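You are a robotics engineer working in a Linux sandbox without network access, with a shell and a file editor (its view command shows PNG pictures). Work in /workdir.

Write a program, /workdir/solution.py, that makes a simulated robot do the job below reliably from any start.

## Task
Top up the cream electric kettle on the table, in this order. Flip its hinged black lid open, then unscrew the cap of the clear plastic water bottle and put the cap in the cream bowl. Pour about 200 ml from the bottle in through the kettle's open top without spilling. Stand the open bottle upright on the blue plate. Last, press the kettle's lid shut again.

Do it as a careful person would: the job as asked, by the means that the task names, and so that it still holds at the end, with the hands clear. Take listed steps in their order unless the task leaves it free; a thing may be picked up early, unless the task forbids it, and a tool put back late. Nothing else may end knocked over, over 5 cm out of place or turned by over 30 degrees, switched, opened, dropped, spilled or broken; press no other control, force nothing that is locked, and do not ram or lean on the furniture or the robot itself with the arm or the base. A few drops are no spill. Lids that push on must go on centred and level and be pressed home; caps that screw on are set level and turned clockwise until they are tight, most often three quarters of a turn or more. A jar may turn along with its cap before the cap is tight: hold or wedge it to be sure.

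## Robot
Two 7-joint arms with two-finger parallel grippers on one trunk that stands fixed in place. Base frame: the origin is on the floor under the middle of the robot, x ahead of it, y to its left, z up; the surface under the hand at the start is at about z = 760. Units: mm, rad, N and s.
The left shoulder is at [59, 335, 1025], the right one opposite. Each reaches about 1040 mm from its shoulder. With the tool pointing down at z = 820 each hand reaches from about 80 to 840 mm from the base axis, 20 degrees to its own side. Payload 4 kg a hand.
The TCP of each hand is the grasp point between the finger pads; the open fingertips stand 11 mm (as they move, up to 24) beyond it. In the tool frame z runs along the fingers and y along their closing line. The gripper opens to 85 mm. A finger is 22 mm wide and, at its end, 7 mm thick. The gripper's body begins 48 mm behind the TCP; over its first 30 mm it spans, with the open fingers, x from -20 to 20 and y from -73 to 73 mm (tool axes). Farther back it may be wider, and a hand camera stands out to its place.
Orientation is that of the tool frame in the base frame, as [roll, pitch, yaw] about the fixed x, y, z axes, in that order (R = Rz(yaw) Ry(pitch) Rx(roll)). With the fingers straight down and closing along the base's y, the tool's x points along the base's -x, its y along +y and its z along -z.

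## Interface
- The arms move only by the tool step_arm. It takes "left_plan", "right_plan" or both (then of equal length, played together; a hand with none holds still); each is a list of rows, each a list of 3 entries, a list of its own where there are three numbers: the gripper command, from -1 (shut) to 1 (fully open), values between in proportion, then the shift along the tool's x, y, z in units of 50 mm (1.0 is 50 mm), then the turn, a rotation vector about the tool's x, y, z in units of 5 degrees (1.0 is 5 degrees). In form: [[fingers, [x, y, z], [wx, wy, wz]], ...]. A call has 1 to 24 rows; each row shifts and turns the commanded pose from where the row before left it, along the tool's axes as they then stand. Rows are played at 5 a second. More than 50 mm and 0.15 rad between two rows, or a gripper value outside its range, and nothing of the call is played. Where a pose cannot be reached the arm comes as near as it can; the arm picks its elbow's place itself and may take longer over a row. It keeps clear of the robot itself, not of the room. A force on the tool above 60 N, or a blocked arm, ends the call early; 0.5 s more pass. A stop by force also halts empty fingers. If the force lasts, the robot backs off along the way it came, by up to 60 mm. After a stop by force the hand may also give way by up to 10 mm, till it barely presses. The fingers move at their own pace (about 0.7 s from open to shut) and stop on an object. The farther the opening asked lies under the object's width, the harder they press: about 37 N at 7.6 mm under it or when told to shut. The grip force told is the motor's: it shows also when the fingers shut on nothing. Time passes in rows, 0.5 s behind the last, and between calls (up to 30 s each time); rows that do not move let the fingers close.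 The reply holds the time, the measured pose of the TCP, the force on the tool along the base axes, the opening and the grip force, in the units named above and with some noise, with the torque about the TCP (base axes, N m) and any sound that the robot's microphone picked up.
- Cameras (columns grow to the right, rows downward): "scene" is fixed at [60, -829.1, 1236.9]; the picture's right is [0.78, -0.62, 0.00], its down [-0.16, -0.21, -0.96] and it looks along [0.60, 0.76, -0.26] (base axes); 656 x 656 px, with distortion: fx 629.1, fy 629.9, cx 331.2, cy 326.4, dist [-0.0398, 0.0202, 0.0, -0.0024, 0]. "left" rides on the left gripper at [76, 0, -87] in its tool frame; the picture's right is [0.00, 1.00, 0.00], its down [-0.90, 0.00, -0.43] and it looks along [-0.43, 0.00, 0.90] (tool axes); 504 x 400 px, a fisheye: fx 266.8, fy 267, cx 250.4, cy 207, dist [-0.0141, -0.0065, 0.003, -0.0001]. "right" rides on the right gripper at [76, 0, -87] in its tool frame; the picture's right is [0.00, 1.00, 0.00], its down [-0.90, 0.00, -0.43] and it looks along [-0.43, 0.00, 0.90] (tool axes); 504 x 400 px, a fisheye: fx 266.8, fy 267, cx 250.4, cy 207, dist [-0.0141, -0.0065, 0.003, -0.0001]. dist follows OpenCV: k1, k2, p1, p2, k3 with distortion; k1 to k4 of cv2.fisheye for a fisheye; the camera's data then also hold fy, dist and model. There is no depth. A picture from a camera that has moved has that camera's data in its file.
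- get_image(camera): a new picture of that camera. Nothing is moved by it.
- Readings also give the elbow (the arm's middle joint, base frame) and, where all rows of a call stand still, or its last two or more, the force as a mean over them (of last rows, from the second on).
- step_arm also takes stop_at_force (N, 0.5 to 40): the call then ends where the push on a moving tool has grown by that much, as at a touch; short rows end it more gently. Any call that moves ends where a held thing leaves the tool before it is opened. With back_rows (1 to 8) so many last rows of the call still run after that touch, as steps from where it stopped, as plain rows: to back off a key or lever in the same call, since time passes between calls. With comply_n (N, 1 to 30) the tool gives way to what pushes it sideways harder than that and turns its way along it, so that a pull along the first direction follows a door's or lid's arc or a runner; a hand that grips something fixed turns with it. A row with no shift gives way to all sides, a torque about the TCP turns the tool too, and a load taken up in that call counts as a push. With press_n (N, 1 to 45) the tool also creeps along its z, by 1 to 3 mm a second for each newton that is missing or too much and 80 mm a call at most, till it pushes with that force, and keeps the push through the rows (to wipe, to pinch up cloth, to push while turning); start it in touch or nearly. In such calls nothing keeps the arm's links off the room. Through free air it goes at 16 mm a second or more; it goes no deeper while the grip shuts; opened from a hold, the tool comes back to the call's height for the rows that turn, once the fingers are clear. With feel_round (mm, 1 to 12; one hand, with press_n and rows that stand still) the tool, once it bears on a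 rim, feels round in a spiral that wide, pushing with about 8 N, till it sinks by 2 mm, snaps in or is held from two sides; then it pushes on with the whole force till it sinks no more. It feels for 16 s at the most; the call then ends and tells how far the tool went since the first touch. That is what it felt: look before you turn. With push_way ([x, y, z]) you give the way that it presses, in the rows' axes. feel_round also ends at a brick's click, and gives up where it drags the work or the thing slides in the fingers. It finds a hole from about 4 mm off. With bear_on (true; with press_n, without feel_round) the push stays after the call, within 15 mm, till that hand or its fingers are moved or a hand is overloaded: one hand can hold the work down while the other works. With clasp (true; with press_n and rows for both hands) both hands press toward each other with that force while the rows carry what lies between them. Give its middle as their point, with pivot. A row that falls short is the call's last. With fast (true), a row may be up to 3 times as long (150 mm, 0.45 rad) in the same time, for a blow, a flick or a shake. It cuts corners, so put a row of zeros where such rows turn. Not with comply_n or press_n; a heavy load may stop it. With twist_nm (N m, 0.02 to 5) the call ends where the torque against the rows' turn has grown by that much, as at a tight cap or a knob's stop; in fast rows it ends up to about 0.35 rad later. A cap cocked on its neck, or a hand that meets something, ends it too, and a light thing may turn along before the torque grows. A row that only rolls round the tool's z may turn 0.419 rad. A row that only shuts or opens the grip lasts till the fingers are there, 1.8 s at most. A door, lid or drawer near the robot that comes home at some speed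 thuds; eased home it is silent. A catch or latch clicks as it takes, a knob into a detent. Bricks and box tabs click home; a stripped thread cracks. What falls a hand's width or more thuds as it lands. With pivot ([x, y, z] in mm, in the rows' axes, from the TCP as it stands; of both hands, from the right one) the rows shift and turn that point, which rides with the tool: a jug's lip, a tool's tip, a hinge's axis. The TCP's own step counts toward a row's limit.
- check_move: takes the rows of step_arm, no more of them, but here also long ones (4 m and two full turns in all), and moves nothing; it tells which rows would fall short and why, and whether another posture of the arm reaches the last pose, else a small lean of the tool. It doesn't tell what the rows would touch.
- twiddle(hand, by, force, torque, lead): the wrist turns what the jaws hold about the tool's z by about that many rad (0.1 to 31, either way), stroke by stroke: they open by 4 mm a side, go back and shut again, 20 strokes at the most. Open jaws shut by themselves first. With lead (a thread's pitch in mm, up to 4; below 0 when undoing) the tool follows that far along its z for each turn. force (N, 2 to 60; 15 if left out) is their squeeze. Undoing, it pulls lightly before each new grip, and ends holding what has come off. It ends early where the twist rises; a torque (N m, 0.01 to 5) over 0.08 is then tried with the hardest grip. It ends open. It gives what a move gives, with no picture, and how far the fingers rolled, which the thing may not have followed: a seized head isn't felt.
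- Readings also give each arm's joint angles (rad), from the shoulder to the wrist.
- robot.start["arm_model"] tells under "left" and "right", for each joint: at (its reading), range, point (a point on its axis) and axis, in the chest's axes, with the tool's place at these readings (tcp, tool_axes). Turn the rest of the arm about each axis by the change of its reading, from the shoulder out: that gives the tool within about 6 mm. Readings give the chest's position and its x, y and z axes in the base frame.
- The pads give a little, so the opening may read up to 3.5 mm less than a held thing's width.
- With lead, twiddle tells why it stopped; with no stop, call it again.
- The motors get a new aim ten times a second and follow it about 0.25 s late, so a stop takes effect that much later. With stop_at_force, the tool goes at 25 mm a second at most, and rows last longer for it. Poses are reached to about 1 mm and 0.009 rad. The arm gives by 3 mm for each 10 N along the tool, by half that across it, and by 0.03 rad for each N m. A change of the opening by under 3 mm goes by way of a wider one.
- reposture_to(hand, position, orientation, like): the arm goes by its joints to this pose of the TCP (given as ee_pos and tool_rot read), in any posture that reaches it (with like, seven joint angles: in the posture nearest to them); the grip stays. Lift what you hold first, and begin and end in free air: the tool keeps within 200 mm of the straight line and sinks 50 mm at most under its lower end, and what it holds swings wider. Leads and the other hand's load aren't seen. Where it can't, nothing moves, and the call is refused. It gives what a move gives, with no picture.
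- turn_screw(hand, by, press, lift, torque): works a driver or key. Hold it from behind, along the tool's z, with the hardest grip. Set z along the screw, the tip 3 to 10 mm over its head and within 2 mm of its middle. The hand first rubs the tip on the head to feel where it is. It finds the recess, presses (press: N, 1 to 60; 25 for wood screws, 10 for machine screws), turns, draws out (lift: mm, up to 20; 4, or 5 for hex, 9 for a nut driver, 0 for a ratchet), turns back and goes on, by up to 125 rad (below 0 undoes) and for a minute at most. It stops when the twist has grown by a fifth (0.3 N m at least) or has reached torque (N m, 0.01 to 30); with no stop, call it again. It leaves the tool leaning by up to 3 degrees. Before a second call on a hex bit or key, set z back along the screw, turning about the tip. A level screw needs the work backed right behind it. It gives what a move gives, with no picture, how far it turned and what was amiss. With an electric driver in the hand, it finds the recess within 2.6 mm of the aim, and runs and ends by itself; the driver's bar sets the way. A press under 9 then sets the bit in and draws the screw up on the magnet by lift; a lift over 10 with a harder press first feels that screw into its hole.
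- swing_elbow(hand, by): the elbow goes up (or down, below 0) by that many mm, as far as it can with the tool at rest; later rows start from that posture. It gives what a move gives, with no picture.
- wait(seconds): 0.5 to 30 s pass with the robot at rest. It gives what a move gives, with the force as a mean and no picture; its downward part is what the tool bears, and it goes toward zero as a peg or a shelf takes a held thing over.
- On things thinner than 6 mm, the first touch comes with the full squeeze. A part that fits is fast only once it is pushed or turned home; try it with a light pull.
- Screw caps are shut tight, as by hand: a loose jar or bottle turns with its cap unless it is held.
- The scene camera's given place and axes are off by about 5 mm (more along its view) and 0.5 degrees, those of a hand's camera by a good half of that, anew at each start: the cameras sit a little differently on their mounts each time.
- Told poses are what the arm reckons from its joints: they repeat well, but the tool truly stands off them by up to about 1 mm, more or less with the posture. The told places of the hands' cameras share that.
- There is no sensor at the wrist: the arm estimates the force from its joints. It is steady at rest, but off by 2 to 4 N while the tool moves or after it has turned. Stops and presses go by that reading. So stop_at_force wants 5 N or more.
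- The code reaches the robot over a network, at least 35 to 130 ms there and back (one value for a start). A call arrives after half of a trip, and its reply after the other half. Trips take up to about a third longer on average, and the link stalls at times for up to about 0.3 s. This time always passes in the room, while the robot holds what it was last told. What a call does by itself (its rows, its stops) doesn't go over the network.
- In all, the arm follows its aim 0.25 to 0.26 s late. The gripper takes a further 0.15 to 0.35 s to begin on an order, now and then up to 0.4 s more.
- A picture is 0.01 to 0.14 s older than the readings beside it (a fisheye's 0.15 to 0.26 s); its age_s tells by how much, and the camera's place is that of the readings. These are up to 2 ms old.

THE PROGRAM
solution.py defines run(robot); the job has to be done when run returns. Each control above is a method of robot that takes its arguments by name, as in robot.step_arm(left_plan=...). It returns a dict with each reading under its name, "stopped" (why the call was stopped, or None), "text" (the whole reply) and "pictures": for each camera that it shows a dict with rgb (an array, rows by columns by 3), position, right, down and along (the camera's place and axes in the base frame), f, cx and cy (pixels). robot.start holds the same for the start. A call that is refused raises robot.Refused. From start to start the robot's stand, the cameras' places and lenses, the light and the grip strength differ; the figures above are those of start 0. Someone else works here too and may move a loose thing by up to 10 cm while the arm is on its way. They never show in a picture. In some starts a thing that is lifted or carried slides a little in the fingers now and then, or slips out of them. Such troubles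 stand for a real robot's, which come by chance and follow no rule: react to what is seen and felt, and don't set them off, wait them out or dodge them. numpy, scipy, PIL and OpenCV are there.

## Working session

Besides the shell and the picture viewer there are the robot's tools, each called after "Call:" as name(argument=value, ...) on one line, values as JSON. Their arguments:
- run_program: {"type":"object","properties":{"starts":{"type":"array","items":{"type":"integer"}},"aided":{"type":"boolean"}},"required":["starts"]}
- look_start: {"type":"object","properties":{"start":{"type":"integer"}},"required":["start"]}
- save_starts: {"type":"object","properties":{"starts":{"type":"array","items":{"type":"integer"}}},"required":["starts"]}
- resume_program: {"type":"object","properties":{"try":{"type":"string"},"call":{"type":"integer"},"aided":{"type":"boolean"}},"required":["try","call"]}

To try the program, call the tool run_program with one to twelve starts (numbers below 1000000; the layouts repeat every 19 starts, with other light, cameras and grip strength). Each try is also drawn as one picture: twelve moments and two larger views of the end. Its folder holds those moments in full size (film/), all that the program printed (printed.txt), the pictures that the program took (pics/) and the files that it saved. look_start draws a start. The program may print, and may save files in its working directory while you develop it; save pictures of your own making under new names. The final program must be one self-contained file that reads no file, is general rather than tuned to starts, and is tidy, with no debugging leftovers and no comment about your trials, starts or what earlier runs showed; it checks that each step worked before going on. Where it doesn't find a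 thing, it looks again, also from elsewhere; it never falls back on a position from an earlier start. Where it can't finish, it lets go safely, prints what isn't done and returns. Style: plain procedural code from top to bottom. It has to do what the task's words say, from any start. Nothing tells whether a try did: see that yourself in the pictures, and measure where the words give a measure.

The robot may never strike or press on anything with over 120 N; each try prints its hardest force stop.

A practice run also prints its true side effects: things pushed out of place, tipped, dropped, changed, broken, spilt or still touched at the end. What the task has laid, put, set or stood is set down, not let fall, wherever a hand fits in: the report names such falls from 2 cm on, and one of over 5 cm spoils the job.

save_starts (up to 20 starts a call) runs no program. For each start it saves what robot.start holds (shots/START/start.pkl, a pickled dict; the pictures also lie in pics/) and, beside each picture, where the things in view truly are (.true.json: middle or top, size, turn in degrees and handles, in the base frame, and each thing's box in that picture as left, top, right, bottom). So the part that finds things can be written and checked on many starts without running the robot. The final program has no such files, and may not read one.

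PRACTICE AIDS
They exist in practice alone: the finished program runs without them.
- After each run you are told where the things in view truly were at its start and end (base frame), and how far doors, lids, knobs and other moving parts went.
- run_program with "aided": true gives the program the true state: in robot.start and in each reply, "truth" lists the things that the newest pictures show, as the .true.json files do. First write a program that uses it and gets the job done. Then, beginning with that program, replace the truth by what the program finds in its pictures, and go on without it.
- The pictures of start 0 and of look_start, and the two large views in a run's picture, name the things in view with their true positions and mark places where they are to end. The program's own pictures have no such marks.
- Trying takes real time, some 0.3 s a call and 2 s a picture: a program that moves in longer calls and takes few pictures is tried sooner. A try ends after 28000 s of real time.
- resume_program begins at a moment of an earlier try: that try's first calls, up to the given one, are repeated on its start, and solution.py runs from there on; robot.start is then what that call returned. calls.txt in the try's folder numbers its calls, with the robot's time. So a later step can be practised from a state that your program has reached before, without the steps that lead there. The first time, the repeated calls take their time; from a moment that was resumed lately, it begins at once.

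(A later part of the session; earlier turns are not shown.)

```bash
cd /workdir; r=$(ls -d runs/* | tail -2 | head -1); cut -c1-220 $r/log.txt
```

```text
       find_mount [-3.1 -1.3  5.5  0.   0.1 -0.4]
1 t=4.5 survey/to_lookout L 14 p [ 539.7  229.5 1200.4] F [1.1 0.3 0.1] gap 85.2 el [ 177  304 1428] q [ 1.1  1.6 -2.7]  
       find_mount [ 0.7 -0.3 -0.1 -0.1  0.  -0.4]
2 t=6.8 survey/to_lookout R 8 p [ 430.2 -349.9 1200.5] F [ 0.2 -2.9  1.3] gap 85.2 el [  54 -337 1446] q [1.4 1.5 2.9]  
4   pic v004_r survey
       spot bowl [ 490.5 -304.3  760. ] 
       spot plate [ 708.9 -332.2  760. ] 
       spot bottle [ 589.9 -120.   760. ] 
6   pic v006_l survey
       fit_kettle [616.3 132.9 -34.6] share 0.54
       fit_kettle [617.4 130.7  88.7] share 0.87
       fit_kettle [617.4 130.7  88.7] share 0.87
       fit_kettle [617.1 132.  250.2] share 0.48
       spot kettle [617.4 130.7  88.7] 0
       attempt survey True
7 t=12.1 open_lid/swing_lid/set_fingers L 1 p [ 539.7  229.6 1200.4] F [ 1.   1.  -1.1] gap 45.2 el [ 177  304 1428] q [ 1.1  1.6 -2.7]  
8 t=15.5 open_lid/swing_lid/close_in L 14 p [ 617.6  117.6 1086.7] F [-1.4  1.3 -1.5] gap 45.2 el [ 334  232 1329] q [ 0.6  1.8 -1.9]  
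10   pic v010_l open_lid/swing_lid/close_in
       fit_kettle [619.9 131.1  89.9] share 0.87
       spot kettle [619.9 131.1  89.9] 0
11 t=18.0 open_lid/swing_lid/close_in L 3 p [ 619.3  117.8 1030. ] F [ 0.1 -0.9  0.2] gap 45.2 el [ 325  234 1337] q [ 0.8  1.6 -1.9]  
13   pic v013_l open_lid/swing_lid/close_in
       fit_kettle [620.1 130.6  89.8] share 0.82
       spot kettle [620.1 130.6  89.8] 0
14 t=20.3 open_lid/swing_lid/close_in L 2 p [619.9 117.8 995.3] F [ 1.9 -0.1 -0.6] gap 45.2 el [ 330  234 1333] q [ 0.9  1.5 -1.9]  
15 t=21.5 swing_lid/grip/set_fingers L 1 p [620.  117.8 995.4] F [ 1.6 -0.4 -0.8] gap 23.7 el [ 330  233 1333] q [ 0.9  1.5 -1.9]  
16 t=26.9 open_lid/swing_lid L 24 p [ 620.7  214.8 1038.2] F [ 2.2 -0.3 -2.3] gap 23.7 el [ 353  526 1254] q [ 1.2  1.5 -1. ]  
17 t=28.1 swing_lid/release/set_fingers L 1 p [ 620.7  215.1 1038.3] F [ 2.4 -0.7 -2.9] gap 45.6 el [ 354  526 1254] q [ 1.2  1.5 -1. ]  
18 t=29.6 open_lid/swing_lid L 5 p [ 620.1  309.4 1050.7] F [ 3.2  0.1 -2.3] gap 45.6 el [ 342  563 1232] q [ 1.1  1.7 -1.1]  
20   pic v020_l open_lid/swing_lid
      TRUTH moved electric kettle lid [619.0, 134.0, 959.0] -> [620.0, 184.0, 1016.0] yaw None tilt None now 82.0
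       fit_kettle [620.4 127.7  89.8] share 0.51
       spot kettle NOT FOUND 82.0
       attempt open_lid False
21 t=32.3 let_go/release/set_fingers L 1 p [ 620.1  309.  1050.7] F [ 2.5 -0.3 -2.3] gap 85.2 el [ 342  563 1232] q [ 1.1  1.7 -1.1]  
22 t=33.5 let_go/shift L 3 p [ 620.   358.2 1058. ] F [ 3.8 -2.2 -3.5] gap 85.2 el [ 340  580 1216] q [ 0.9  1.8 -1.1]  
23 t=38.7 let_go/to_lookout L 23 p [ 539.7  230.8 1200.4] F [ 0.3 -0.1 -0.7] gap 85.2 el [ 178  315 1429] q [ 1.1  1.6 -2.8]  
       attempt let_go True
24 t=43.7 open_lid/swing_lid/to_watch R 22 p [ 546.4 -139.9 1149.6] F [-2.3 -3.7  3.5] gap 85.2 el [ 183 -319 1427] q [1.5 1.3 1.7]  
26   pic v026_r open_lid/swing_lid
       fit_kettle [619.1 128.5  89.7] share 1.00
27 t=49.9 open_lid/swing_lid/to_lookout R 22 p [ 429.6 -349.4 1198.6] F [-0.4 -2.3  1.5] gap 85.2 el [  53 -337 1445] q [1.4 1.5 2.9]  
       attempt open_lid True
28 t=50.7 unscrew_cap/hold_bottle/set_fingers L 1 p [ 539.9  230.7 1200.4] F [-0.7 -0.5 -0.2] gap 85.2 el [ 178  315 1428] q [ 1.1  1.6 -2.8]  
30 t=56.1 unscrew_cap/hold_bottle/close_in L 24 p [ 495.2   53.6 1150.8] F [-0.1 -0.3 -0.7] gap 85.2 el [ 270  258 1382] q [ 0.8  1.8 -0.5]  
31 t=59.5 unscrew_cap/hold_bottle/close_in L 13 p [ 475.3  -22.6 1035.8] F [-0.2  0.6 -2.3] gap 85.2 el [ 140  313 1438] q [ 2.   0.2 -0.5]  
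33   pic v033_l unscrew_cap/hold_bottle/close_in
       spot bottle [ 592.4 -120.4  760. ] 
34 t=62.7 unscrew_cap/hold_bottle/close_in L 6 p [520.5 -57.7 948.7] F [-0.5  3.6 -3.7] gap 85.2 el [ 167  156 1393] q [ 2.2 -0.5 -0.5]  
36   pic v036_l unscrew_cap/hold_bottle/close_in
       spot bottle [ 591.5 -120.5  760.2] 
37 t=65.3 unscrew_cap/hold_bottle/close_in L 4 p [547.4 -82.8 888.5] F [-1.5  1.4 -1.9] gap 85.2 el [ 218   62 1309] q [ 2.2 -1.  -0.4]  
39   pic v039_l unscrew_cap/hold_bottle/close_in
       spot bottle [ 590.7 -120.2  760.3] 
40 t=68.2 unscrew_cap/hold_bottle/close_in L 5 p [564.8 -96.9 874. ] F [-1.   2.2 -3.1] gap 85.2 el [ 271   -6 1164] q [ 2.1 -1.7 -0.4]  
42   pic v042_l unscrew_cap/hold_bottle/close_in
       spot bottle [ 591.9 -121.3  761.2] 
43 t=70.4 unscrew_cap/hold_bottle/close_in L 2 p [ 592.3 -121.4  875.2] F [-3.7  1.6 -2.1] gap 85.2 el [ 273   -5 1165] q [ 2.  -1.5 -0.4]  
44 t=72.2 hold_bottle/grip/set_fingers L 1 p [ 591.9 -121.5  874.4] F [-2.8  2.5 -1.9] gap 62.4 el [ 273   -5 1164] q [ 2.  -1.5 -0.4]  
45 t=73.6 unscrew_cap/set_fingers R 1 p [ 429.9 -349.6 1198.5] F [ 0.1 -3.3  1.9] gap 45.2 el [  54 -337 1445] q [1.4 1.5 2.9]  
46 t=79.0 unscrew_cap/close_in R 24 p [ 538.3 -197.7 1153.8] F [-2.2 -6.1  4.6] gap 45.2 el [ 231 -224 1394] q [ 0.9  1.8 -0.1]  
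47 t=82.5 unscrew_cap/close_in R 14 p [ 591.3 -120.5 1077.6] F [-1.6 -6.1  3.4] gap 45.2 el [ 284 -146 1330] q [ 0.8  1.8 -1.6]  
49   pic v049_r unscrew_cap/close_in
       spot bottle [ 590.  -119.9  760. ] 
50 t=84.9 unscrew_cap/close_in R 3 p [ 590.4 -120.2 1021.6] F [-1.7 -4.5  4.1] gap 45.2 el [ 277 -132 1326] q [ 1.   1.6 -1.6]  
52   pic v052_r unscrew_cap/close_in
       spot bottle [ 589.8 -119.9  760. ] 
53 t=87.1 unscrew_cap/close_in R 2 p [ 589.8 -120.2  986.1] F [-1.8 -3.8  3.9] gap 45.2 el [ 275 -123 1321] q [ 1.1  1.5 -1.6]  
54 t=99.0 unscrew_cap R 0 p [ 589.5 -120.2  994.5] F [ 0.5 -0.4 -0.5] gap 31.2 el [ 319 -274 1352] q [1.1 1.4 2.8] it has come off its thread and is still held ['fingers rolled: -4.887', 'strokes: 2']
55 t=100.6 unscrew_cap/shift R 5 p [ 589.7 -119.6 1034.8] F [ 2.4  0.9 -1.2] gap 31.2 el [ 315 -274 1355] q [1.  1.5 2.8]  
57   pic v057_l unscrew_cap
      TRUTH moved lid [590.0, -120.0, 970.0] -> [590.0, -120.0, 1018.0] yaw 10.0 tilt 0 now None
       find_ring [ 590.6 -120.2  960.3]
       attempt unscrew_cap True
58 t=104.8 put_cap_in_bowl/close_in R 12 p [ 490.7 -304.8 1020.5] F [-0.4 -3.3  1. ] gap 31.2 el [ 194 -349 1423] q [1.5 1.3 2.6]  
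60   pic v060_r put_cap_in_bowl/close_in
      TRUTH moved lid [590.0, -120.0, 1018.0] -> [491.0, -304.0, 1004.0] yaw -26.0 tilt 0 now None
       spot bowl [ 490.2 -303.   760. ] 
61 t=108.8 put_cap_in_bowl/close_in R 6 p [ 490.4 -302.3  919. ] F [-0.6 -2.8  0.8] gap 31.2 el [ 236 -348 1407] q [1.7 1.  2.5]  
63   pic v063_r put_cap_in_bowl/close_in
      TRUTH moved lid [491.0, -304.0, 1004.0] -> [490.0, -302.0, 903.0] yaw -26.0 tilt 0 now None
       spot bowl [ 490.  -302.4  760. ] 
64 t=111.5 put_cap_in_bowl/close_in R 3 p [ 489.7 -301.9  860. ] F [ 0.1 -1.5  2.3] gap 31.2 el [ 269 -347 1390] q [1.8 0.8 2.5]  
65 t=114.4 put_cap_in_bowl/lay_cap/lower R 5 p [ 489.9 -301.6  803.2] F [-0.8 -2.1 -1.2] gap 31.2 el [ 306 -342 1366] q [1.9 0.6 2.5]  
66 t=116.4 put_cap_in_bowl/lay_cap/lower R 8 p [ 490.2 -302.1  791.7] F [0.8 1.1 1.4] gap 31.2 el [ 315 -342 1359] q [1.9 0.6 2.5] stopped in row 7 (right hand): the force on the tool changed by as much as was asked; the
67 t=117.6 lay_cap/release/set_fingers R 1 p [ 490.3 -302.   791.7] F [0.7 0.9 1.2] gap 42.0 el [ 315 -342 1359] q [1.9 0.6 2.5]  
68 t=119.5 put_cap_in_bowl/lay_cap R 7 p [ 488.9 -302.6  959.7] F [ 0.9  2.4 -0.9] gap 42.0 el [ 213 -350 1416] q [1.7 1.1 2.5]  
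70   pic v070_r put_cap_in_bowl/cap_in_bowl/search
      TRUTH moved lid [490.0, -302.0, 903.0] -> [490.0, -302.0, 774.0] yaw -26.0 tilt 0 now None
       spot bowl [ 489.7 -302.4  760. ] 
72   pic v072_r put_cap_in_bowl/cap_in_bowl/search
       spot cap [ 492.  -303.6  770.4] 
       attempt put_cap_in_bowl True
74   pic v074_l pour/water_left/see_grasp
       find_ring [ 590.5 -120.2  960.2]
       see_grasp [85.8  0.  -1.4]
       water_level 139.0
75 t=128.9 pour/watch_kettle/to_watch R 23 p [ 545.4 -140.7 1150.2] F [-2.1  0.2  2.6] gap 42.0 el [ 179 -359 1427] q [1.5 1.2 1.6]  
77   pic v077_r pour/watch_kettle
       fit_kettle [619.2 129.   89.7] share 0.99
       spot kettle [619.2 129.   89.7] 82.0
79 t=133.4 pour/come_to_kettle L 13 p [618.7 -21.2 891.6] F [-2.5  0.3 -5.1] gap 62.4 el [ 216  -21 1197] q [ 1.9 -1.2 -0. ]  
81   pic v081_l pour/see_grasp
      TRUTH moved water bottle [590.0, -120.0, 866.0] -> [616.0, -21.0, 884.0] yaw 130.0 tilt 1 now None
       find_ring [619.2 -21.5 977.5]
       see_grasp [85.9  0.  -1.1]
83   pic v083_r pour
       fit_kettle [619.2 129.   89.7] share 0.99
       spot kettle [619.2 129.   89.7] 82.0
84 t=139.3 pour/pour_down_to/tip L 14 p [618.2  15.5 974.8] F [-1.6  2.3 -6. ] gap 62.4 el [ 241   51 1283] q [ 2.  -1.3 -0.8]  
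86   pic v086_l pour/pour_down_to/see_grasp
      TRUTH moved water bottle [616.0, -21.0, 884.0] -> [615.0, 9.0, 969.0] yaw 143.0 tilt 51 now None
       find_ring [ 620.5   82.2 1028.5]
       see_grasp [86.   0.   0.8]
88   pic v088_r pour/pour_down_to
       fit_kettle [619.1 128.9  89.5] share 0.89
       spot kettle [619.1 128.9  89.5] 82.0
89 t=143.6 pour/pour_down_to/tip L 6 p [618.3  14.1 979.4] F [-1.7  2.1 -7.5] gap 62.4 el [ 246   54 1282] q [ 2.  -1.4 -1. ]  
90 t=145.7 pour/pour_down_to/tip L 8 p [618.2  10.8 979.4] F [ 0.   2.3 -6.3] gap 62.4 el [ 248   58 1285] q [ 2.  -1.4 -1. ]  
92 t=154.8 pour/pour_down_to/tip L 17 p [618.4 -22.2 892. ] F [-0.2  2.6 -5.6] gap 62.4 el [ 215  -25 1189] q [ 1.9 -1.3 -0. ]  
94   pic v094_l pour/water_left/see_grasp
      TRUTH moved water bottle [615.0, 9.0, 969.0] -> [616.0, -22.0, 884.0] yaw 130.0 tilt 0 now None
       find_ring [616.1 -21.9 978. ]
       see_grasp [85.6  0.  -1.6]
       water_level 138.0
       attempt pour True
95 t=161.1 stand_bottle/to_lookout R 22 p [ 430.6 -349.6 1200. ] F [ 1.7 -0.4  0. ] gap 42.0 el [  55 -335 1446] q [1.4 1.5 2.9]  
97   pic v097_r stand_bottle/search
       spot plate [ 708.5 -332.1  760. ] 
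99 t=167.3 stand_bottle/carry_over L 19 p [ 707.7 -332.1  902.1] F [-2.8  2.1 -6.4] gap 62.4 el [ 308    8 1134] q [ 1.1 -0.8 -0.3]  
101   pic v101_r stand_bottle
      TRUTH moved water bottle [616.0, -22.0, 884.0] -> [706.0, -330.0, 895.0] yaw 84.0 tilt 2 now None
       spot plate NOT FOUND 
103   pic v103_r stand_bottle/search
       spot plate NOT FOUND 
105   pic v105_r stand_bottle/search
       spot plate NOT FOUND 
106 t=174.7 stand_bottle/search/to_lookout R 8 p [ 479.8 -130.  1200.8] F [ 1.   2.2 -1.2] gap 42.0 el [ 168 -312 1431] q [1.1 1.6 2.4]  
108   pic v108_r stand_bottle/search
       spot plate NOT FOUND 
109 t=179.2 stand_bottle/search/to_lookout R 11 p [ 430.8 -480.3 1199.1] F [1.6 0.3 0.7] gap 42.0 el [  79 -344 1445] q [1.3 1.5 2.9]  
111   pic v111_r stand_bottle/search
       spot plate NOT FOUND 
112 t=183.4 stand_bottle/search/to_lookout R 8 p [ 560.1 -299.8 1199.7] F [1.3 1.2 0.5] gap 42.0 el [ 193 -341 1424] q [1.  1.6 2.7]  
114   pic v114_r stand_bottle/search
       spot plate NOT FOUND 
       attempt stand_bottle False
115 t=187.0 let_go/to_lookout R 6 p [ 430.5 -350.8 1200. ] F [1.2 1.7 0.1] gap 42.0 el [  54 -334 1446] q [1.4 1.5 2.9]  
117 t=189.8 let_go/move_bottle/carry_over L 10 p [ 816.5 -271.1  906.1] F [-37.5   2.6   5.1] gap 64.7 el [ 353   37 1098] q [ 0.9 -0.7 -0.2]  
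       attempt let_go False
119   pic v119_r stand_bottle/search
      TRUTH moved water bottle [706.0, -330.0, 895.0] -> [813.0, -269.0, 898.0] yaw 95.0 tilt 1 now None
       spot plate [ 708.8 -331.8  760. ] 
121 t=194.5 stand_bottle/carry_over L 9 p [ 729.6 -317.8  895.3] F [-1.   2.5 -6.6] gap 62.4 el [ 325   20 1128] q [ 1.1 -0.8 -0.3]  
       attempt stand_bottle False
123 t=196.9 let_go/move_bottle/carry_over L 9 p [ 818.3 -319.1  893.8] F [-6.2  4.1 -5. ] gap 67.6 el [ 348   25 1056] q [ 0.6 -0.5 -0. ] stopped in row 9 (left hand): the force on the tool passed its limit at 68 N (the 
       attempt let_go False
124 wait None ['stops so far: 1, the hardest at 68 N']
125   pic v125_r stand_bottle/search
      TRUTH moved water bottle [813.0, -269.0, 898.0] -> [812.0, -318.0, 875.0] yaw 93.0 tilt 2 now None
      TRUTH moved side plate [710.0, -330.0, 770.0] -> [714.0, -329.0, 782.0] yaw 90.0 tilt 14 now None
       spot plate [ 733.8 -331.4  760. ] 
127 t=200.7 stand_bottle/carry_over L 7 p [ 738.7 -329.4  896.5] F [-0.8  1.8 -8.2] gap 62.0 el [ 328   19 1118] q [ 1.  -0.7 -0.2]  ['stops so far: 1, the hardest at 68 N']
128 wait None ['stops so far: 1, the hardest at 68 N']
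129   pic v129_r stand_bottle
      TRUTH moved water bottle [812.0, -318.0, 875.0] -> [736.0, -326.0, 878.0] yaw 86.0 tilt 1 now None
      TRUTH moved side plate [714.0, -329.0, 782.0] -> [710.0, -331.0, 770.0] yaw 91.0 tilt 0 now None
       spot plate NOT FOUND 
130 wait None ['stops so far: 1, the hardest at 68 N']
131   pic v131_r stand_bottle/search
       spot plate NOT FOUND 
132 wait None ['stops so far: 1, the hardest at 68 N']
133   pic v133_r stand_bottle/search
       spot plate NOT FOUND 
134 t=207.1 stand_bottle/search/to_lookout R 8 p [ 480.8 -130.1 1199.5] F [ 0.6  0.6 -1. ] gap 42.0 el [ 169 -313 1431] q [1.1 1.6 2.4]  ['stops so far: 1, the hardest at 68 N']
135 wait None ['stops so far: 1, the hardest at 68 N']
136   pic v136_r stand_bottle/search
       spot plate NOT FOUND 
137 t=211.3 stand_bottle/search/to_lookout R 11 p [ 429.8 -480.9 1201.3] F [ 0.3  1.  -0.5] gap 42.0 el [  78 -344 1445] q [1.3 1.5 2.9]  ['stops so far: 1, the hardest at 68 N']
138 wait None ['stops so far: 1, the hardest at 68 N']
139   pic v139_r stand_bottle/search
       spot plate [ 707.9 -333.2  760. ] 
141 t=214.9 stand_bottle/carry_over L 4 p [ 707.1 -333.2  903.2] F [-2.3  3.1 -6.7] gap 62.0 el [ 314   14 1137] q [ 1.1 -0.8 -0.2]  ['stops so far: 1, the hardest at 68 N']
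142 wait None ['stops so far: 1, the hardest at 68 N']
143   pic v143_r stand_bottle
      TRUTH moved water bottle [736.0, -326.0, 878.0] -> [705.0, -330.0, 883.0] yaw 85.0 tilt 1 now None
       spot plate NOT FOUND 
144 wait None ['stops so far: 1, the hardest at 68 N']
145   pic v145_r stand_bottle/search
       spot plate NOT FOUND 
146 t=219.4 stand_bottle/search/to_lookout R 6 p [ 429.8 -349.5 1200.4] F [0.5 0.1 0.6] gap 42.0 el [  53 -334 1446] q [1.4 1.5 2.9]  ['stops so far: 1, the hardest at 68 N']
147 wait None ['stops so far: 1, the hardest at 68 N']
148   pic v148_r stand_bottle/search
       spot plate NOT FOUND 
149 t=223.1 stand_bottle/search/to_lookout R 8 p [ 479.9 -129.6 1198.8] F [ 0.6  2.9 -1.7] gap 42.0 el [ 172 -311 1430] q [1.1 1.6 2.4]  ['stops so far: 1, the hardest at 68 N']
150 wait None ['stops so far: 1, the hardest at 68 N']
151   pic v151_r stand_bottle/search
       spot plate NOT FOUND 
152 t=227.3 stand_bottle/search/to_lookout R 11 p [ 431.1 -480.1 1199.5] F [-0.2  2.   2.3] gap 42.0 el [  79 -344 1445] q [1.3 1.5 2.9]  ['stops so far: 1, the hardest at 68 N']
153 wait None ['stops so far: 1, the hardest at 68 N']
154   pic v154_r stand_bottle/search
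       spot plate NOT FOUND 
155 t=231.0 stand_bottle/search/to_lookout R 8 p [ 559.9 -299.3 1200.1] F [-0.4  3.1 -0.3] gap 42.0 el [ 195 -342 1423] q [1.  1.6 2.7]  ['stops so far: 1, the hardest at 68 N']
156 wait None ['stops so far: 1, the hardest at 68 N']
157   pic v157_r stand_bottle/search
       spot plate NOT FOUND 
       attempt stand_bottle False
158 t=234.3 let_go/to_lookout R 6 p [ 430.2 -350.5 1199.4] F [1.6 1.9 1.1] gap 42.0 el [  54 -334 1446] q [1.4 1.5 2.9]  ['stops so far: 1, the hardest at 68 N']
159   check: left hand would fall short: row 3, 4 (row 3: joint 4 at its end (1 is at the shoulder); short by 11.0 mm and 0.0 rad; no clear posture reach
160   check: left hand would fall short: row 2, 3, 4 (row 2: joint 4 at its end (1 is at the shoulder); short by 4.0 mm and 0.0 rad; no clear posture rea
161   check: left hand would fall short: row 2, 3, 4 (row 2: the arm is stretched; short by 5.0 mm and 0.0 rad; no clear posture reaches the last pose fr
162   check: left hand would fall short: row 2, 3, 4 (row 2: joint 4 at its end (1 is at the shoulder); short by 10.0 mm and 0.0 rad; no clear posture re
163   check: left hand would fall short: row 2, 3, 4 (row 2: joint 4 at its end (1 is at the shoulder); short by 9.0 mm and 0.017 rad; no clear posture r
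164   check: left hand would fall short: row 2, 3, 4 (row 2: joint 4 at its end (1 is at the shoulder); short by 16.0 mm and 0.035 rad; no clear posture 
165   check: left hand would fall short: row 2, 3, 4 (row 2: joint 4 at its end (1 is at the shoulder); short by 18.0 mm and 0.017 rad; no clear posture 
166   check: left hand would fall short: row 2, 3, 4 (row 2: joint 4 at its end (1 is at the shoulder); short by 51.0 mm and 0.175 rad; no clear posture 
167   check: left hand would fall short: row 2, 3, 4 (row 2: joint 4 at its end (1 is at the shoulder); short by 57.0 mm and 0.227 rad; no clear posture 
168   check: left hand would fall short: row 2, 3, 4 (row 2: the arm is stretched; short by 64.0 mm and 0.297 rad; no clear posture reaches the last pose
169   check: left hand would fall short: row 2, 3, 4 (row 2: joint 4 at its end (1 is at the shoulder); short by 68.0 mm and 0.349 rad; no clear posture 
170   check: left hand would fall short: row 2, 3, 4 (row 2: joint 4 at its end (1 is at the shoulder); short by 43.0 mm and 0.122 rad; no clear posture 
171   check: left hand would fall short: row 2, 3, 4 (row 2: joint 4 at its end (1 is at the shoulder); short by 26.0 mm and 0.052 rad; no clear posture 
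172   check: left hand would fall short: row 2, 3, 4 (row 2: joint 4 at its end (1 is at the shoulder); short by 35.0 mm and 0.07 rad; no clear posture r
173   check: left hand would fall short: row 2, 3, 4 (row 2: joint 4 at its end (1 is at the shoulder); short by 71.0 mm and 0.506 rad; no clear posture 
174   check: left hand would fall short: row 2, 3, 4 (row 2: joint 4 at its end (1 is at the shoulder); short by 25.0 mm and 0.07 rad; no clear posture r
       attempt let_go False
```

```bash
cd /workdir; ls; ls runs; wc dev/sol.py; cat dev/wrap.py; cat solution.py
```

```text
dev
pics
runs
shots
solution.py
start0
002_start0
003_start0
004_start0
005_start0
006_start0
007_start1
008_start1
009_start0
010_start0
010_start1
 1056  5538 44995 dev/sol.py
"""dev wrapper: logging, no-flow switch"""
import sys,time,pickle,inspect,importlib.util,os,shutil
import numpy as np
np.set_printoptions(precision=1,suppress=True,linewidth=220)
def load():
    shutil.copy('/workdir/dev/sol.py','sol_used.py')
    spec=importlib.util.spec_from_file_location('sol_used','sol_used.py'); m=importlib.util.module_from_spec(spec); spec.loader.exec_module(m); return m
class Proxy:
    def __init__(s,robot,sol,scene):
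        s._r=robot; s.start=robot.start; s.Refused=robot.Refused; s.n=0; s.t=0; s.pic=0; s.truth={}; s.sol=sol; s.scene=scene; s.last=robot.start; s.log=open('log.txt','w'); s.ms=[]
        s.note(robot.start)
    def say(s,*a): print(*a,file=s.log,flush=True)
    def note(s,r):
        for t in r.get('truth') or []:
            c=np.array(t['centre']); o=s.truth.get(t['name'])
            if o is not None and np.linalg.norm(np.array(o['centre'])-c)>2.5: s.say('      TRUTH moved',t['name'],o['centre'],'->',t['centre'],'yaw',t.get('yaw'),'tilt',t.get('tilt'),'now',t.get('now'))
            if o is None or np.linalg.norm(np.array(o['centre'])-c)>2.5: s.truth[t['name']]=t
    def __getattr__(s,name):
        f=getattr(s._r,name)
        def g(**k):
            r=f(**k); s.n+=1
            st=[x.function for x in inspect.stack(0)[1:] if 'sol_used' in x.filename and x.function not in('run','attempt','follow','look','travel')][:3][::-1]
            if name=='get_image':
                s.pic+=1
                pickle.dump(dict(pic=r['pictures'][k['camera']],truth=r.get('truth'),r={a:b for a,b in s.last.items() if a!='pictures'},stack=st),open('v%03d_%s.pkl'%(s.n,k['camera'][0]),'wb'))
                s.say('%d   pic v%03d_%s'%(s.n,s.n,k['camera'][0]),'/'.join(st)); s.note(r)
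            elif name=='check_move':
                if 'short' in r['text']: s.say(s.n,'  check:',r['text'][:140])
            else:
                s.last=r; s.t=r['t']
                ex=[l for l in r['text'].split('\n') if not l.startswith(('left_','right_','t:','chest','left joints','right joints','stopped'))]
                h='left' if 'left_plan' in k or k.get('hand')=='left' else 'right' if name!='wait' else None
                if h: s.say(s.n,'t=%.1f'%r['t'],'/'.join(st),h[0].upper(),len(k.get(h+'_plan',[])),'p',np.array(r[h+'_ee_pos']),'F',np.array(r[h+'_wrist_force']),'gap',r[h+'_finger_gap'],'el',np.round(r[h+'_elbow']).astype(int),'q',np.array(r[h+'_joint angles'])[[3,5,6]],(r['stopped'] or '')[:90],str(ex)[:200] if ex else '')
                elif ex or r['stopped']: s.say(s.n,'wait',r['stopped'],ex)
            return r
        return g
def run(robot,flow=False,scene=False,patch=None):
    sol=load(); P=Proxy(robot,sol,scene)
    pickle.dump({k:v for k,v in robot.start.items()},open('start.pkl','wb'))
    def wrap(name,show):
        f=getattr(sol,name)
        def g(*a,**k):
            o=f(*a,**k)
            if name!='fit_kettle' or o[0]>0.45: P.say('      ',name,show(o,*a))
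            return o
        setattr(sol,name,g)
    wrap('spot',lambda o,job,v,n:'%s %s %s'%(n,job.places.get(n) if o else 'NOT FOUND',job.lid if n=='kettle' else ''))
    wrap('fit_kettle',lambda o,*a:'%s share %.2f'%(o[1],o[0]))
    wrap('see_grasp',lambda o,job:job.ring)
    wrap('water_level',lambda o,*a:o)
    wrap('find_mount',lambda o,*a:o)
    wrap('find_ring',lambda o,*a:o)
    wrap('attempt',lambda o,job,step:'%s %s'%(step.__name__,o))
    if not flow:
        real=sol.water_left; st={'poured':0}
        sol.tilt_keeping=lambda v: 66 if v>350 else 68
        f=sol.pour_down_to
        def pd(job,heading,volume,goal):
            n=len(calls); f(job,heading,volume,goal)
            if len(calls)-n>2: st['poured']=200
        calls=[]; tp=sol.tip
        def tip(*a): calls.append(1); tp(*a)
        sol.tip=tip; sol.pour_down_to=pd; sol.water_left=lambda job: real(job)-st['poured']
    if patch: patch(sol,P)
    t=time.time()
    try: sol.run(P)
    finally: print('real %.0f s'%(time.time()-t))
import sys; sys.path.insert(0,'/workdir/dev')
import wrap
def run(robot): wrap.run(robot,flow=False)
```

```bash
cd /workdir; sed -n 1,420p dev/sol.py
```

```text
"""Top up the kettle from the water bottle.

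The left hand works the kettle's lid and holds, pours and stands the bottle.
The right hand unscrews the cap, lays it in the bowl and then keeps watch.
Lengths are in mm, angles in degrees, volumes in ml, all in the base frame.
"""
from types import SimpleNamespace

import cv2
import numpy as np
from scipy.ndimage import map_coordinates, maximum_filter
from scipy.optimize import brentq, least_squares
from scipy.spatial.transform import Rotation

X, Y, Z = np.eye(3)
TABLE, NEAREST = 760.0, 200.0
POUR_ML = 200.0

# The kettle, measured from the middle of its foot; "back" is toward its handle.
RIM_HEIGHT, RIM_RADIUS, SPOUT_REACH = 196.0, 55.0, 74.0
HINGE_BACK, HINGE_HEIGHT = 62.0, 199.0
LID_RADIUS, LID_LENGTH, LID_OPEN = 58.0, 105.0, 82.0
KNOB_OUT, KNOB_UP, KNOB_WIDTH = 75.0, 23.0, 24.0
HANDLE_RADIUS = 11.0
HANDLE_BACK = [74, 82, 90, 98, 105, 111, 116, 120, 122, 123, 123, 124]
HANDLE_HEIGHT = [178, 178, 178, 177, 175, 170, 164, 155, 144, 132, 120, 108]

# The bottle: its inner radius over the height, its cap and the yellow ring under the cap.
PROFILE_HEIGHT = [0, 4, 10, 125, 133, 140, 150, 170, 190, 195, 213]
PROFILE_RADIUS = [24, 29, 31.4, 31.4, 31, 29.8, 27, 20, 12.5, 10.8, 10.8]
BOTTLE_HEIGHT, BOTTLE_WIDTH, HOLD_HEIGHT = 213.0, 64.0, 114.0
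CAP_RADIUS, CAP_TOP, RING_HEIGHT, SEALED_HEIGHT = 15.7, 216.0, 200.0, 207.0
# Heights from the middle and radii of the cap, of the ring, and of both together.
CAP_SHAPE = [(-6.5, CAP_RADIUS), (4.5, CAP_RADIUS), (6.5, 13.7)]
RING_SHAPE = [(-2.0, 15.1), (2.0, 15.1)]
SEALED_SHAPE = [(-9.0, CAP_RADIUS), (7.0, CAP_RADIUS), (9.0, 13.7)]

BOWL_RADIUS, BOWL_HEIGHT, BOWL_FLOOR = 75.0, 67.0, 8.0
PLATE_RADIUS, PLATE_HEIGHT, PLATE_FLOOR = 99.0, 19.0, 9.0

# The robot.
SHOULDER = {"left": np.array([59.0, 335.0, 1025.0]), "right": np.array([59.0, -335.0, 1025.0])}
WRIST_BEHIND, WRIST_NEAREST, WRIST_REACH = 310.0, 320.0, 712.0
LEAST_HEADING, TRAVEL_HEIGHT = -150.0, TABLE + 370
# Where each hand surveys the table from, as x, y and heading. The first is its place of rest.
LOOKOUTS = {"left": [(540, 230, 150), (500, 60, 135), (450, 380, 165), (590, 130, 140)],
            "right": [(430, -350, 165), (480, -130, 175), (430, -480, 145), (560, -300, 165)]}
LOOKOUT_HEIGHT, LOOKOUT_PITCH = TABLE + 440, 103.0
CAMERA_PLACE = np.array([76.3, 0.0, -86.4])
CAMERA_AXES = np.array([[0, -0.90283, -0.43], [1, 0, 0], [0, -0.43, 0.90283]])
FINGERTIP_ROW, LENS_RADIUS = 243, 282
# Edges of one half of the open gripper as its own camera sees them, in the tool frame.
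GRIPPER_EDGES = np.array([
    [[9.5, 41.0, 7.4], [-3.4, 40.7, 6.8]], [[-10.3, 42.5, 5.9], [-8.8, 41.9, -23.6]],
    [[19.2, 29.6, -49.0], [18.2, 22.4, -57.4]], [[12.1, 21.6, -56.0], [12.3, 18.5, -53.4]],
    [[13.4, 14.4, -50.1], [13.4, 8.9, -50.1]], [[13.4, 7.3, -50.2], [13.5, 2.2, -51.6]],
    [[20.2, 31.2, -64.5], [19.9, 37.2, -57.5]], [[-9.1, 60.1, -44.2], [-8.8, 58.3, -57.1]],
    [[14.8, 68.1, -64.7], [14.5, 70.9, -45.1]], [[14.7, 70.6, -39.5], [14.7, 67.6, -36.6]],
    [[15.7, 65.3, -37.0], [15.5, 61.4, -37.9]], [[10.5, 62.9, -35.3], [10.5, 58.5, -33.7]],
    [[8.5, 55.1, -20.5], [9.2, 54.4, -8.2]]])

# The mouth's way during the pour: tilt, distance short of the kettle's middle, height over its rim.
POUR_TILT = [0, 30, 55, 72, 90]
POUR_SHORT = [150, 92, 28, 26, 26]
POUR_OVER = [35, 72, 80, 55, 36]
POUR_LAG_ML = 35.0
# The left hand's way in to the bottle: distance behind and height over the grip, and pitch.
BOTTLE_WAY = [(150, 160, 45), (95, 75, 35), (58, 15, 25), (35, 0, 0), (0, 0, 0)]


class Trouble(Exception):
    """A step that can't be finished."""


# ---------------------------------------------------------------- geometry

def turn(axis, degrees):
    return Rotation.from_rotvec(np.radians(degrees) * np.asarray(axis)).as_matrix()


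def unit(vector):
    return vector / np.linalg.norm(vector, axis=-1, keepdims=True)


def toward(heading):
    return turn(Z, heading) @ X


def bearing(vector):
    return np.degrees(np.arctan2(vector[1], vector[0]))


def apart(a, b):
    return float(np.linalg.norm((a - b)[:2]))


def at_height(point, z):
    return np.array([point[0], point[1], z])


def off_line(point, a, b):
    """Level distance of a point from the stretch a to b."""
    share = np.clip((point - a)[:2] @ (b - a)[:2] / (apart(a, b) ** 2 + 1e-9), 0, 1)
    return apart(point, a + share * (b - a))


def tool_axes(heading, pitch):
    """The tool pointing along a heading with its camera on top, then pitched down."""
    return turn(Z, heading) @ turn(Y, pitch) @ np.column_stack([Z, -Y, X])


def heading_and_pitch(axes):
    heading = (bearing(axes[:, 1]) + 90 - LEAST_HEADING) % 360 + LEAST_HEADING
    return heading, (np.degrees(np.arctan2(axes[:, 0] @ toward(heading), axes[2, 0])) + 60) % 360 - 60


def twist_between(axes, goal_axes):
    return Rotation.from_matrix(axes.T @ goal_axes).as_rotvec(degrees=True)


def wrist_distance(hand, position, axes):
    return np.linalg.norm(position - WRIST_BEHIND * axes[:, 2] - SHOULDER[hand])


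def leaned(hand, position, axes):
    """The axes, leaned toward the shoulder just as far as the arm needs to reach the position."""
    hinge = unit(np.cross(position - SHOULDER[hand], Z))
    for lean in range(0, 40, 2):
        if wrist_distance(hand, position, turn(hinge, lean) @ axes) < WRIST_REACH:
            break
    return turn(hinge, lean) @ axes


def eased(hand, position, axes):
    """The pose, shifted level just as far as it takes to keep the arm neither stretched nor folded."""
    wrist = position - WRIST_BEHIND * axes[:, 2] - SHOULDER[hand]
    least, most = (np.sqrt(max(limit ** 2 - wrist[2] ** 2, 0)) for limit in (WRIST_NEAREST, WRIST_REACH))
    out = np.linalg.norm(wrist[:2])
    return position + (np.clip(out, least, most) - out) * unit(at_height(wrist, 0)), axes


def circle(centre, radius, axes=np.eye(3), count=48):
    angle = np.linspace(0, 2 * np.pi, count, endpoint=False)
    return centre + radius * (np.outer(np.cos(angle), axes[:, 0]) + np.outer(np.sin(angle), axes[:, 1]))


def lid_frame(kettle, angle):
    """The hinge and the lid's axes (back, across, up) of a kettle given as x, y, handle's heading."""
    hinge = at_height(kettle, TABLE + HINGE_HEIGHT) + HINGE_BACK * toward(kettle[2])
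    return hinge, turn(Z, kettle[2]) @ turn(Y, angle)


def knob_pose(kettle, angle, standoff):
    """The tool's pose square to the lid, so far from the middle of its knob."""
    (hinge, axes), (_, shut) = lid_frame(kettle, angle), lid_frame(kettle, 0)
    offset = np.array([-KNOB_OUT, 0, KNOB_UP + standoff])
    return hinge + axes @ offset, axes @ shut.T @ leaned("left", hinge + shut @ offset, tool_axes(kettle[2], 90))


# ---------------------------------------------------------------- water in the bottle

def bottle_slices():
    height = np.arange(0.5, BOTTLE_HEIGHT)
    return height, np.interp(height, PROFILE_HEIGHT, PROFILE_RADIUS)


def volume_upright(level):
    height, radius = bottle_slices()
    return np.sum(np.pi * radius ** 2 * np.clip(level - height + 0.5, 0, 1)) / 1000


def volume_kept(tilt):
    """What stays under the lip of the tilted bottle."""
    height, radius = bottle_slices()
    surface = (BOTTLE_HEIGHT - height) / np.tan(np.radians(tilt)) - PROFILE_RADIUS[-1]
    wet = np.clip(surface / radius, -1, 1)
    return np.sum(radius ** 2 * (np.arccos(-wet) + wet * np.sqrt(1 - wet ** 2))) / 1000


def tilt_keeping(volume):
    return brentq(lambda tilt: volume_kept(tilt) - np.clip(volume, 30, 490), 45, 110)


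# ---------------------------------------------------------------- pictures

def project(view, points):
    """Pixels of points in a hand camera's fisheye picture."""
    local = (points - view.position) @ view.axes
    aside = np.hypot(local[..., 0], local[..., 1]) + 1e-9
    angle = np.arctan2(aside, local[..., 2])
    bent = angle * (1 + sum(k * angle ** (2 * i + 2) for i, k in enumerate(view.dist)))
    return view.centre + view.focal * local[..., :2] * (bent / aside)[..., None]


def ray(view, pixel):
    flat = (np.asarray(pixel, float) - view.centre) / view.focal
    straight = cv2.fisheye.undistortPoints(flat.reshape(1, 1, 2), np.eye(3), view.dist)
    return view.axes @ unit(np.append(straight.ravel(), 1))


def in_sight(view, pixels):
    """Which pixels lie within the picture and clear of the hand's own fingers."""
    column, row = pixels[..., 0], pixels[..., 1]
    return ((column > 3) & (column < view.rgb.shape[1] - 4) & (row > 3) & (row < FINGERTIP_ROW)
            & (np.linalg.norm(pixels - view.centre, axis=-1) < LENS_RADIUS))


def sample(image, pixels):
    return map_coordinates(image, [pixels[..., 1], pixels[..., 0]], order=1, mode="nearest")


def make_view(picture, mount):
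    """A picture with its colour cast taken out and its camera's place put right by the mount's error."""
    rgb = cv2.GaussianBlur(picture["rgb"].astype(np.float32), (0, 0), 0.8)
    lit = rgb[:FINGERTIP_ROW][rgb[:FINGERTIP_ROW].mean(2) > 40]
    if len(lit):
        rgb = rgb / np.median(lit / lit.mean(1, keepdims=True), axis=0)
    tool = np.column_stack([picture["right"], picture["down"], picture["along"]]) @ CAMERA_AXES.T
    return SimpleNamespace(
        rgb=rgb, position=picture["position"] + tool @ mount[:3], axes=tool @ turn(mount[3:], 1) @ CAMERA_AXES,
        centre=np.array([picture["cx"], picture["cy"]]), focal=np.array([picture["f"], picture["fy"]]),
        dist=np.asarray(picture["dist"], float))


def darkness(view):
    return -np.log(view.rgb.max(2) + 8)


def yellowness(view):
    return (view.rgb[..., :2].min(2) - view.rgb[..., 2]) / (view.rgb[..., 0] + 20)


def blueness(view):
    return (view.rgb[..., 2] - view.rgb[..., 0]) / (view.rgb[..., 2] + 20)


def loop_edges(view, loops):
    """Pixels and outward normals along closed outlines."""
    pixels, normals = [], []
    for loop in loops:
        points = project(view, loop)
        along = unit(np.roll(points, -1, 0) - np.roll(points, 1, 0))
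        normal = along[:, ::-1] * [1, -1]
        pixels.append(points)
        normals.append(normal * np.sign(np.sum(normal * (points - points.mean(0)))))
    return np.concatenate(pixels), np.concatenate(normals)


def fit_edges(image, edges, guess, spread, reaches, contrast, usable):
    """Fit a model's outline to where the image falls off outward.

    edges(values) gives the outline's pixels and normals. Returns the values, the share of the
    usable outline that lies on an edge, and the share of the outline that is usable.
    """
    values = np.array(guess, float)
    for reach in reaches:
        pixels, normals = edges(values)
        steps = np.arange(-reach - 1, reach + 1.1, 0.5)
        profile = sample(image, pixels[:, None] + normals[:, None] * steps[:, None])
        fall, steps = profile[:, :-4] - profile[:, 4:], steps[2:-2]
        near_best = np.abs(steps - steps[fall.argmax(1)][:, None]) <= 1.5
        weight = np.clip(fall - 0.7 * fall.max(1, keepdims=True), 0, None) * near_best + 1e-9
        found = pixels + normals * (weight @ steps / weight.sum(1))[:, None]
        seen = usable(pixels)
        good = seen & (fall.max(1) > contrast)

        def misses(trial):
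            return np.r_[np.sum((edges(trial)[0] - found) * normals, 1) * good / 0.7, (trial - guess) / spread]

        values = least_squares(misses, values, loss="cauchy", f_scale=max(1.5, reach / 4)).x
    on_edge = good & (np.abs(misses(values)[:len(good)]) < 1.15 * reach)
    return values, on_edge.sum() / max(seen.sum(), 1), seen.mean()


def find_mount(picture):
    """How a hand camera sits on its mount, from where it sees its own open gripper."""
    view = make_view(picture, np.zeros(6))
    ends = np.concatenate([GRIPPER_EDGES, (GRIPPER_EDGES * [1, -1, 1])[:, ::-1]])
    along = np.repeat(ends[:, 1] - ends[:, 0], 6, axis=0)
    points = np.repeat(ends[:, 0], 6, axis=0) + along * np.tile(np.linspace(0, 1, 6), len(ends))[:, None]

    def edges(mount):
        view.position, view.axes = CAMERA_PLACE + mount[:3], turn(mount[3:], 1) @ CAMERA_AXES
        pixels = project(view, points)
        return pixels, unit(project(view, points + 0.01 * along) - pixels)[:, ::-1] * [-1, 1]

    mount, share, _ = fit_edges(darkness(view), edges, np.zeros(6), np.repeat([2.5, 0.3], 3), (22, 14, 7, 3, 2),
                                0.1, lambda pixels: pixels[:, 1] < view.rgb.shape[0] - 2)
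    return mount if share > 0.65 else None


def round_candidates(view, image, radius, z, contrast):
    """The likeliest middles of a level disc of that radius and height that stands out in the image."""
    step, count = 2.0, 32
    xs, ys = np.meshgrid(np.arange(200, 980, step), np.arange(-700, 700, step))
    pixels = project(view, np.stack([xs, ys, np.full_like(xs, z)], -1))
    flat = np.where(in_sight(view, pixels), sample(image, pixels), np.nan)
    score = np.zeros_like(flat)
    for way in circle(np.zeros(3), 1 / step, count=count)[:, 1::-1]:
        inside, outside = (np.roll(flat, -np.round(way * r).astype(int), (0, 1)) for r in (radius - 6, radius + 6))
        score += np.nan_to_num(np.clip((inside - outside) / contrast, -0.5, 1)) / count
    score = cv2.GaussianBlur(score, (0, 0), 1.5)
    peaks = np.argwhere((score == maximum_filter(score, 21)) & (score > 0.3))
    peaks = sorted(map(tuple, peaks), key=lambda peak: -score[peak])[:3]
    return [np.array([xs[peak], ys[peak], z]) for peak in peaks]


def find_dish(view, image, radius, height, contrast):
    """The middle of the foot of a round dish whose colour stands out in the image, or None."""
    best, best_share = None, 0.6
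    for guess in round_candidates(view, image, radius, TABLE + height, 2 * contrast):
        place, share, seen = fit_edges(
            image, lambda xy: loop_edges(view, [circle(at_height(xy, TABLE + height), radius)]),
            guess[:2], 20, (6, 3), contrast / 2, lambda pixels: in_sight(view, pixels))
        inner = project(view, circle(at_height(place, TABLE + height), 0.85 * radius))
        filled = np.mean(sample(image, inner)[in_sight(view, inner)] > contrast) if seen > 0.55 else 0
        if filled > 0.7 and share > best_share:
            best, best_share = at_height(place, TABLE), share
    return best


def find_bowl(view):
    return find_dish(view, np.minimum(yellowness(view), 0.3), BOWL_RADIUS, BOWL_HEIGHT, 0.05)


def find_plate(view):
    return find_dish(view, np.maximum(blueness(view), 0), PLATE_RADIUS, PLATE_HEIGHT, 0.15)


def kettle_loops(view, kettle, angle):
    """Outlines of the kettle's dark parts: the lid, and the handle or else the open top."""
    hinge, axes = lid_frame(kettle, angle)
    lid = circle(np.array([-HINGE_BACK, 0, 1]), LID_RADIUS)
    lid = lid[lid[:, 0] < -12]
    lid[:, 0] = np.maximum(lid[:, 0], -LID_LENGTH)
    if angle == 0:
        spine = at_height(kettle, TABLE) + np.outer(HANDLE_BACK, toward(kettle[2])) + np.outer(HANDLE_HEIGHT, Z)
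        across = HANDLE_RADIUS * unit(np.cross(np.gradient(spine, axis=0), spine - view.position))
        other = np.concatenate([spine + across, (spine - across)[::-1]])
    else:
        top = circle(RIM_HEIGHT * Z, RIM_RADIUS)
        spout = top[:, 0] < -0.82 * RIM_RADIUS
        top[spout, 0] = np.interp(np.abs(top[spout, 1]), [0, 8, 32], [-SPOUT_REACH, 3 - SPOUT_REACH, -45])
        other = at_height(kettle, TABLE) + top @ turn(Z, kettle[2]).T
    return [hinge + lid @ axes.T, other]


def fit_kettle(view, guess, angle, parts=2):
    """How well the outline of a kettle near the guess fits with its lid at that angle, and the kettle."""
    nearness = max(1, 300 / np.linalg.norm(at_height(guess, TABLE + RIM_HEIGHT) - view.position))
    kettle, share, seen = fit_edges(
        darkness(view), lambda trial: loop_edges(view, kettle_loops(view, trial, angle)[:parts]), guess,
        np.array([10, 10, 8 if parts > 1 else 0.3]), nearness * np.array([9, 5, 2]), 0.15,
        lambda pixels: in_sight(view, pixels))
    return share if seen > 0.55 else 0, kettle


def find_kettle(view, last, angle):
    """The kettle with its lid at that angle, as x, y and the heading of its handle; or None.

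    From above it is sought all over the table. From the side only the open lid of the last known kettle is.
    """
    dark, from_above = darkness(view), view.position[2] > TABLE + RIM_HEIGHT + 100

    def standing_out(kettle):
        pixels, normals = loop_edges(view, kettle_loops(view, kettle, angle))
        fall = sample(dark, pixels - 4 * normals) - sample(dark, pixels + 4 * normals)
        return np.sum(np.clip(fall, -0.2, 0.4) * in_sight(view, pixels))

    fits = [fit_kettle(view, last, angle, 1 + from_above)] if last is not None and (from_above or angle) else []
    if from_above and not any(share > 0.75 for share, _ in fits):
        for middle in round_candidates(view, dark, RIM_RADIUS + 1, TABLE + RIM_HEIGHT + 2, 0.5):
            for quarter in np.arange(-90, 270, 3).reshape(4, -1):
                guess = max((at_height(middle, heading) for heading in quarter), key=standing_out)
                fits.append(fit_kettle(view, guess, angle))
    share, kettle = max(fits, key=lambda fit: fit[0], default=(0, None))
    return kettle if share > 0.55 else None


def yellow_patches(view):
    """The convex outlines of patches of the cap's yellow, as cut out at several strengths of colour."""
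    yellow, hulls = yellowness(view), []
    for least in (0.33, 0.42, 0.52, 0.2, 0.12):
        mask = cv2.morphologyEx((yellow > least).astype(np.uint8), cv2.MORPH_CLOSE, np.ones((7, 7)))
        for contour in cv2.findContours(mask, cv2.RETR_EXTERNAL, cv2.CHAIN_APPROX_NONE)[0]:
            hull, (left, top, width, height) = cv2.convexHull(contour), cv2.boundingRect(contour)
            if cv2.contourArea(hull) > 40 and yellow[top:top + height, left:left + width].max() > 0.33:
                hulls.append(hull[:, 0])
    return [hull for hull in hulls if in_sight(view, hull).mean() > 0.7]


def fit_yellow(view, hull, shape, guess, spread, axes):
    """The middle of a turned shape that has this outline, or None if it doesn't fit."""
    rims = np.concatenate([circle(height * axes[:, 2], radius, axes) for height, radius in shape])
    ways = circle(np.zeros(3), 1, count=16)[:, :2]
    outline = (hull @ ways.T).max(0) + 0.5

    def extents(middle):
        return project(view, middle + rims) @ ways.T

    outermost = rims[extents(guess).argmax(0)]
    away = np.cross(axes[:, 2], np.cross(guess - view.position, axes[:, 2]))
    shown = (outermost @ axes[:, 2] > 0) | (outermost @ away < 0)

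    def misses(middle):
        return np.r_[(extents(middle).max(0) - outline)[shown], (middle - guess) / spread]

    middle = least_squares(misses, guess, loss="soft_l1").x
    fits = np.percentile(np.abs(misses(middle)[:-3]), 75) < 0.8 + 0.04 * np.ptp(hull, axis=0).max()
    return middle if fits else None


def place_by_width(view, hull):
    """Where a patch lies if it is as wide as the cap."""
    (left, top), (right, bottom) = hull.min(0) - 0.5, hull.max(0) + 0.5
    sides = np.array([ray(view, [column, (top + bottom) / 2]) for column in (left, right)])
    return view.position + unit(sides.sum(0)) * 2 * CAP_RADIUS / np.linalg.norm(sides[0] - sides[1])


def find_yellow(view, shape, z, slack):
```

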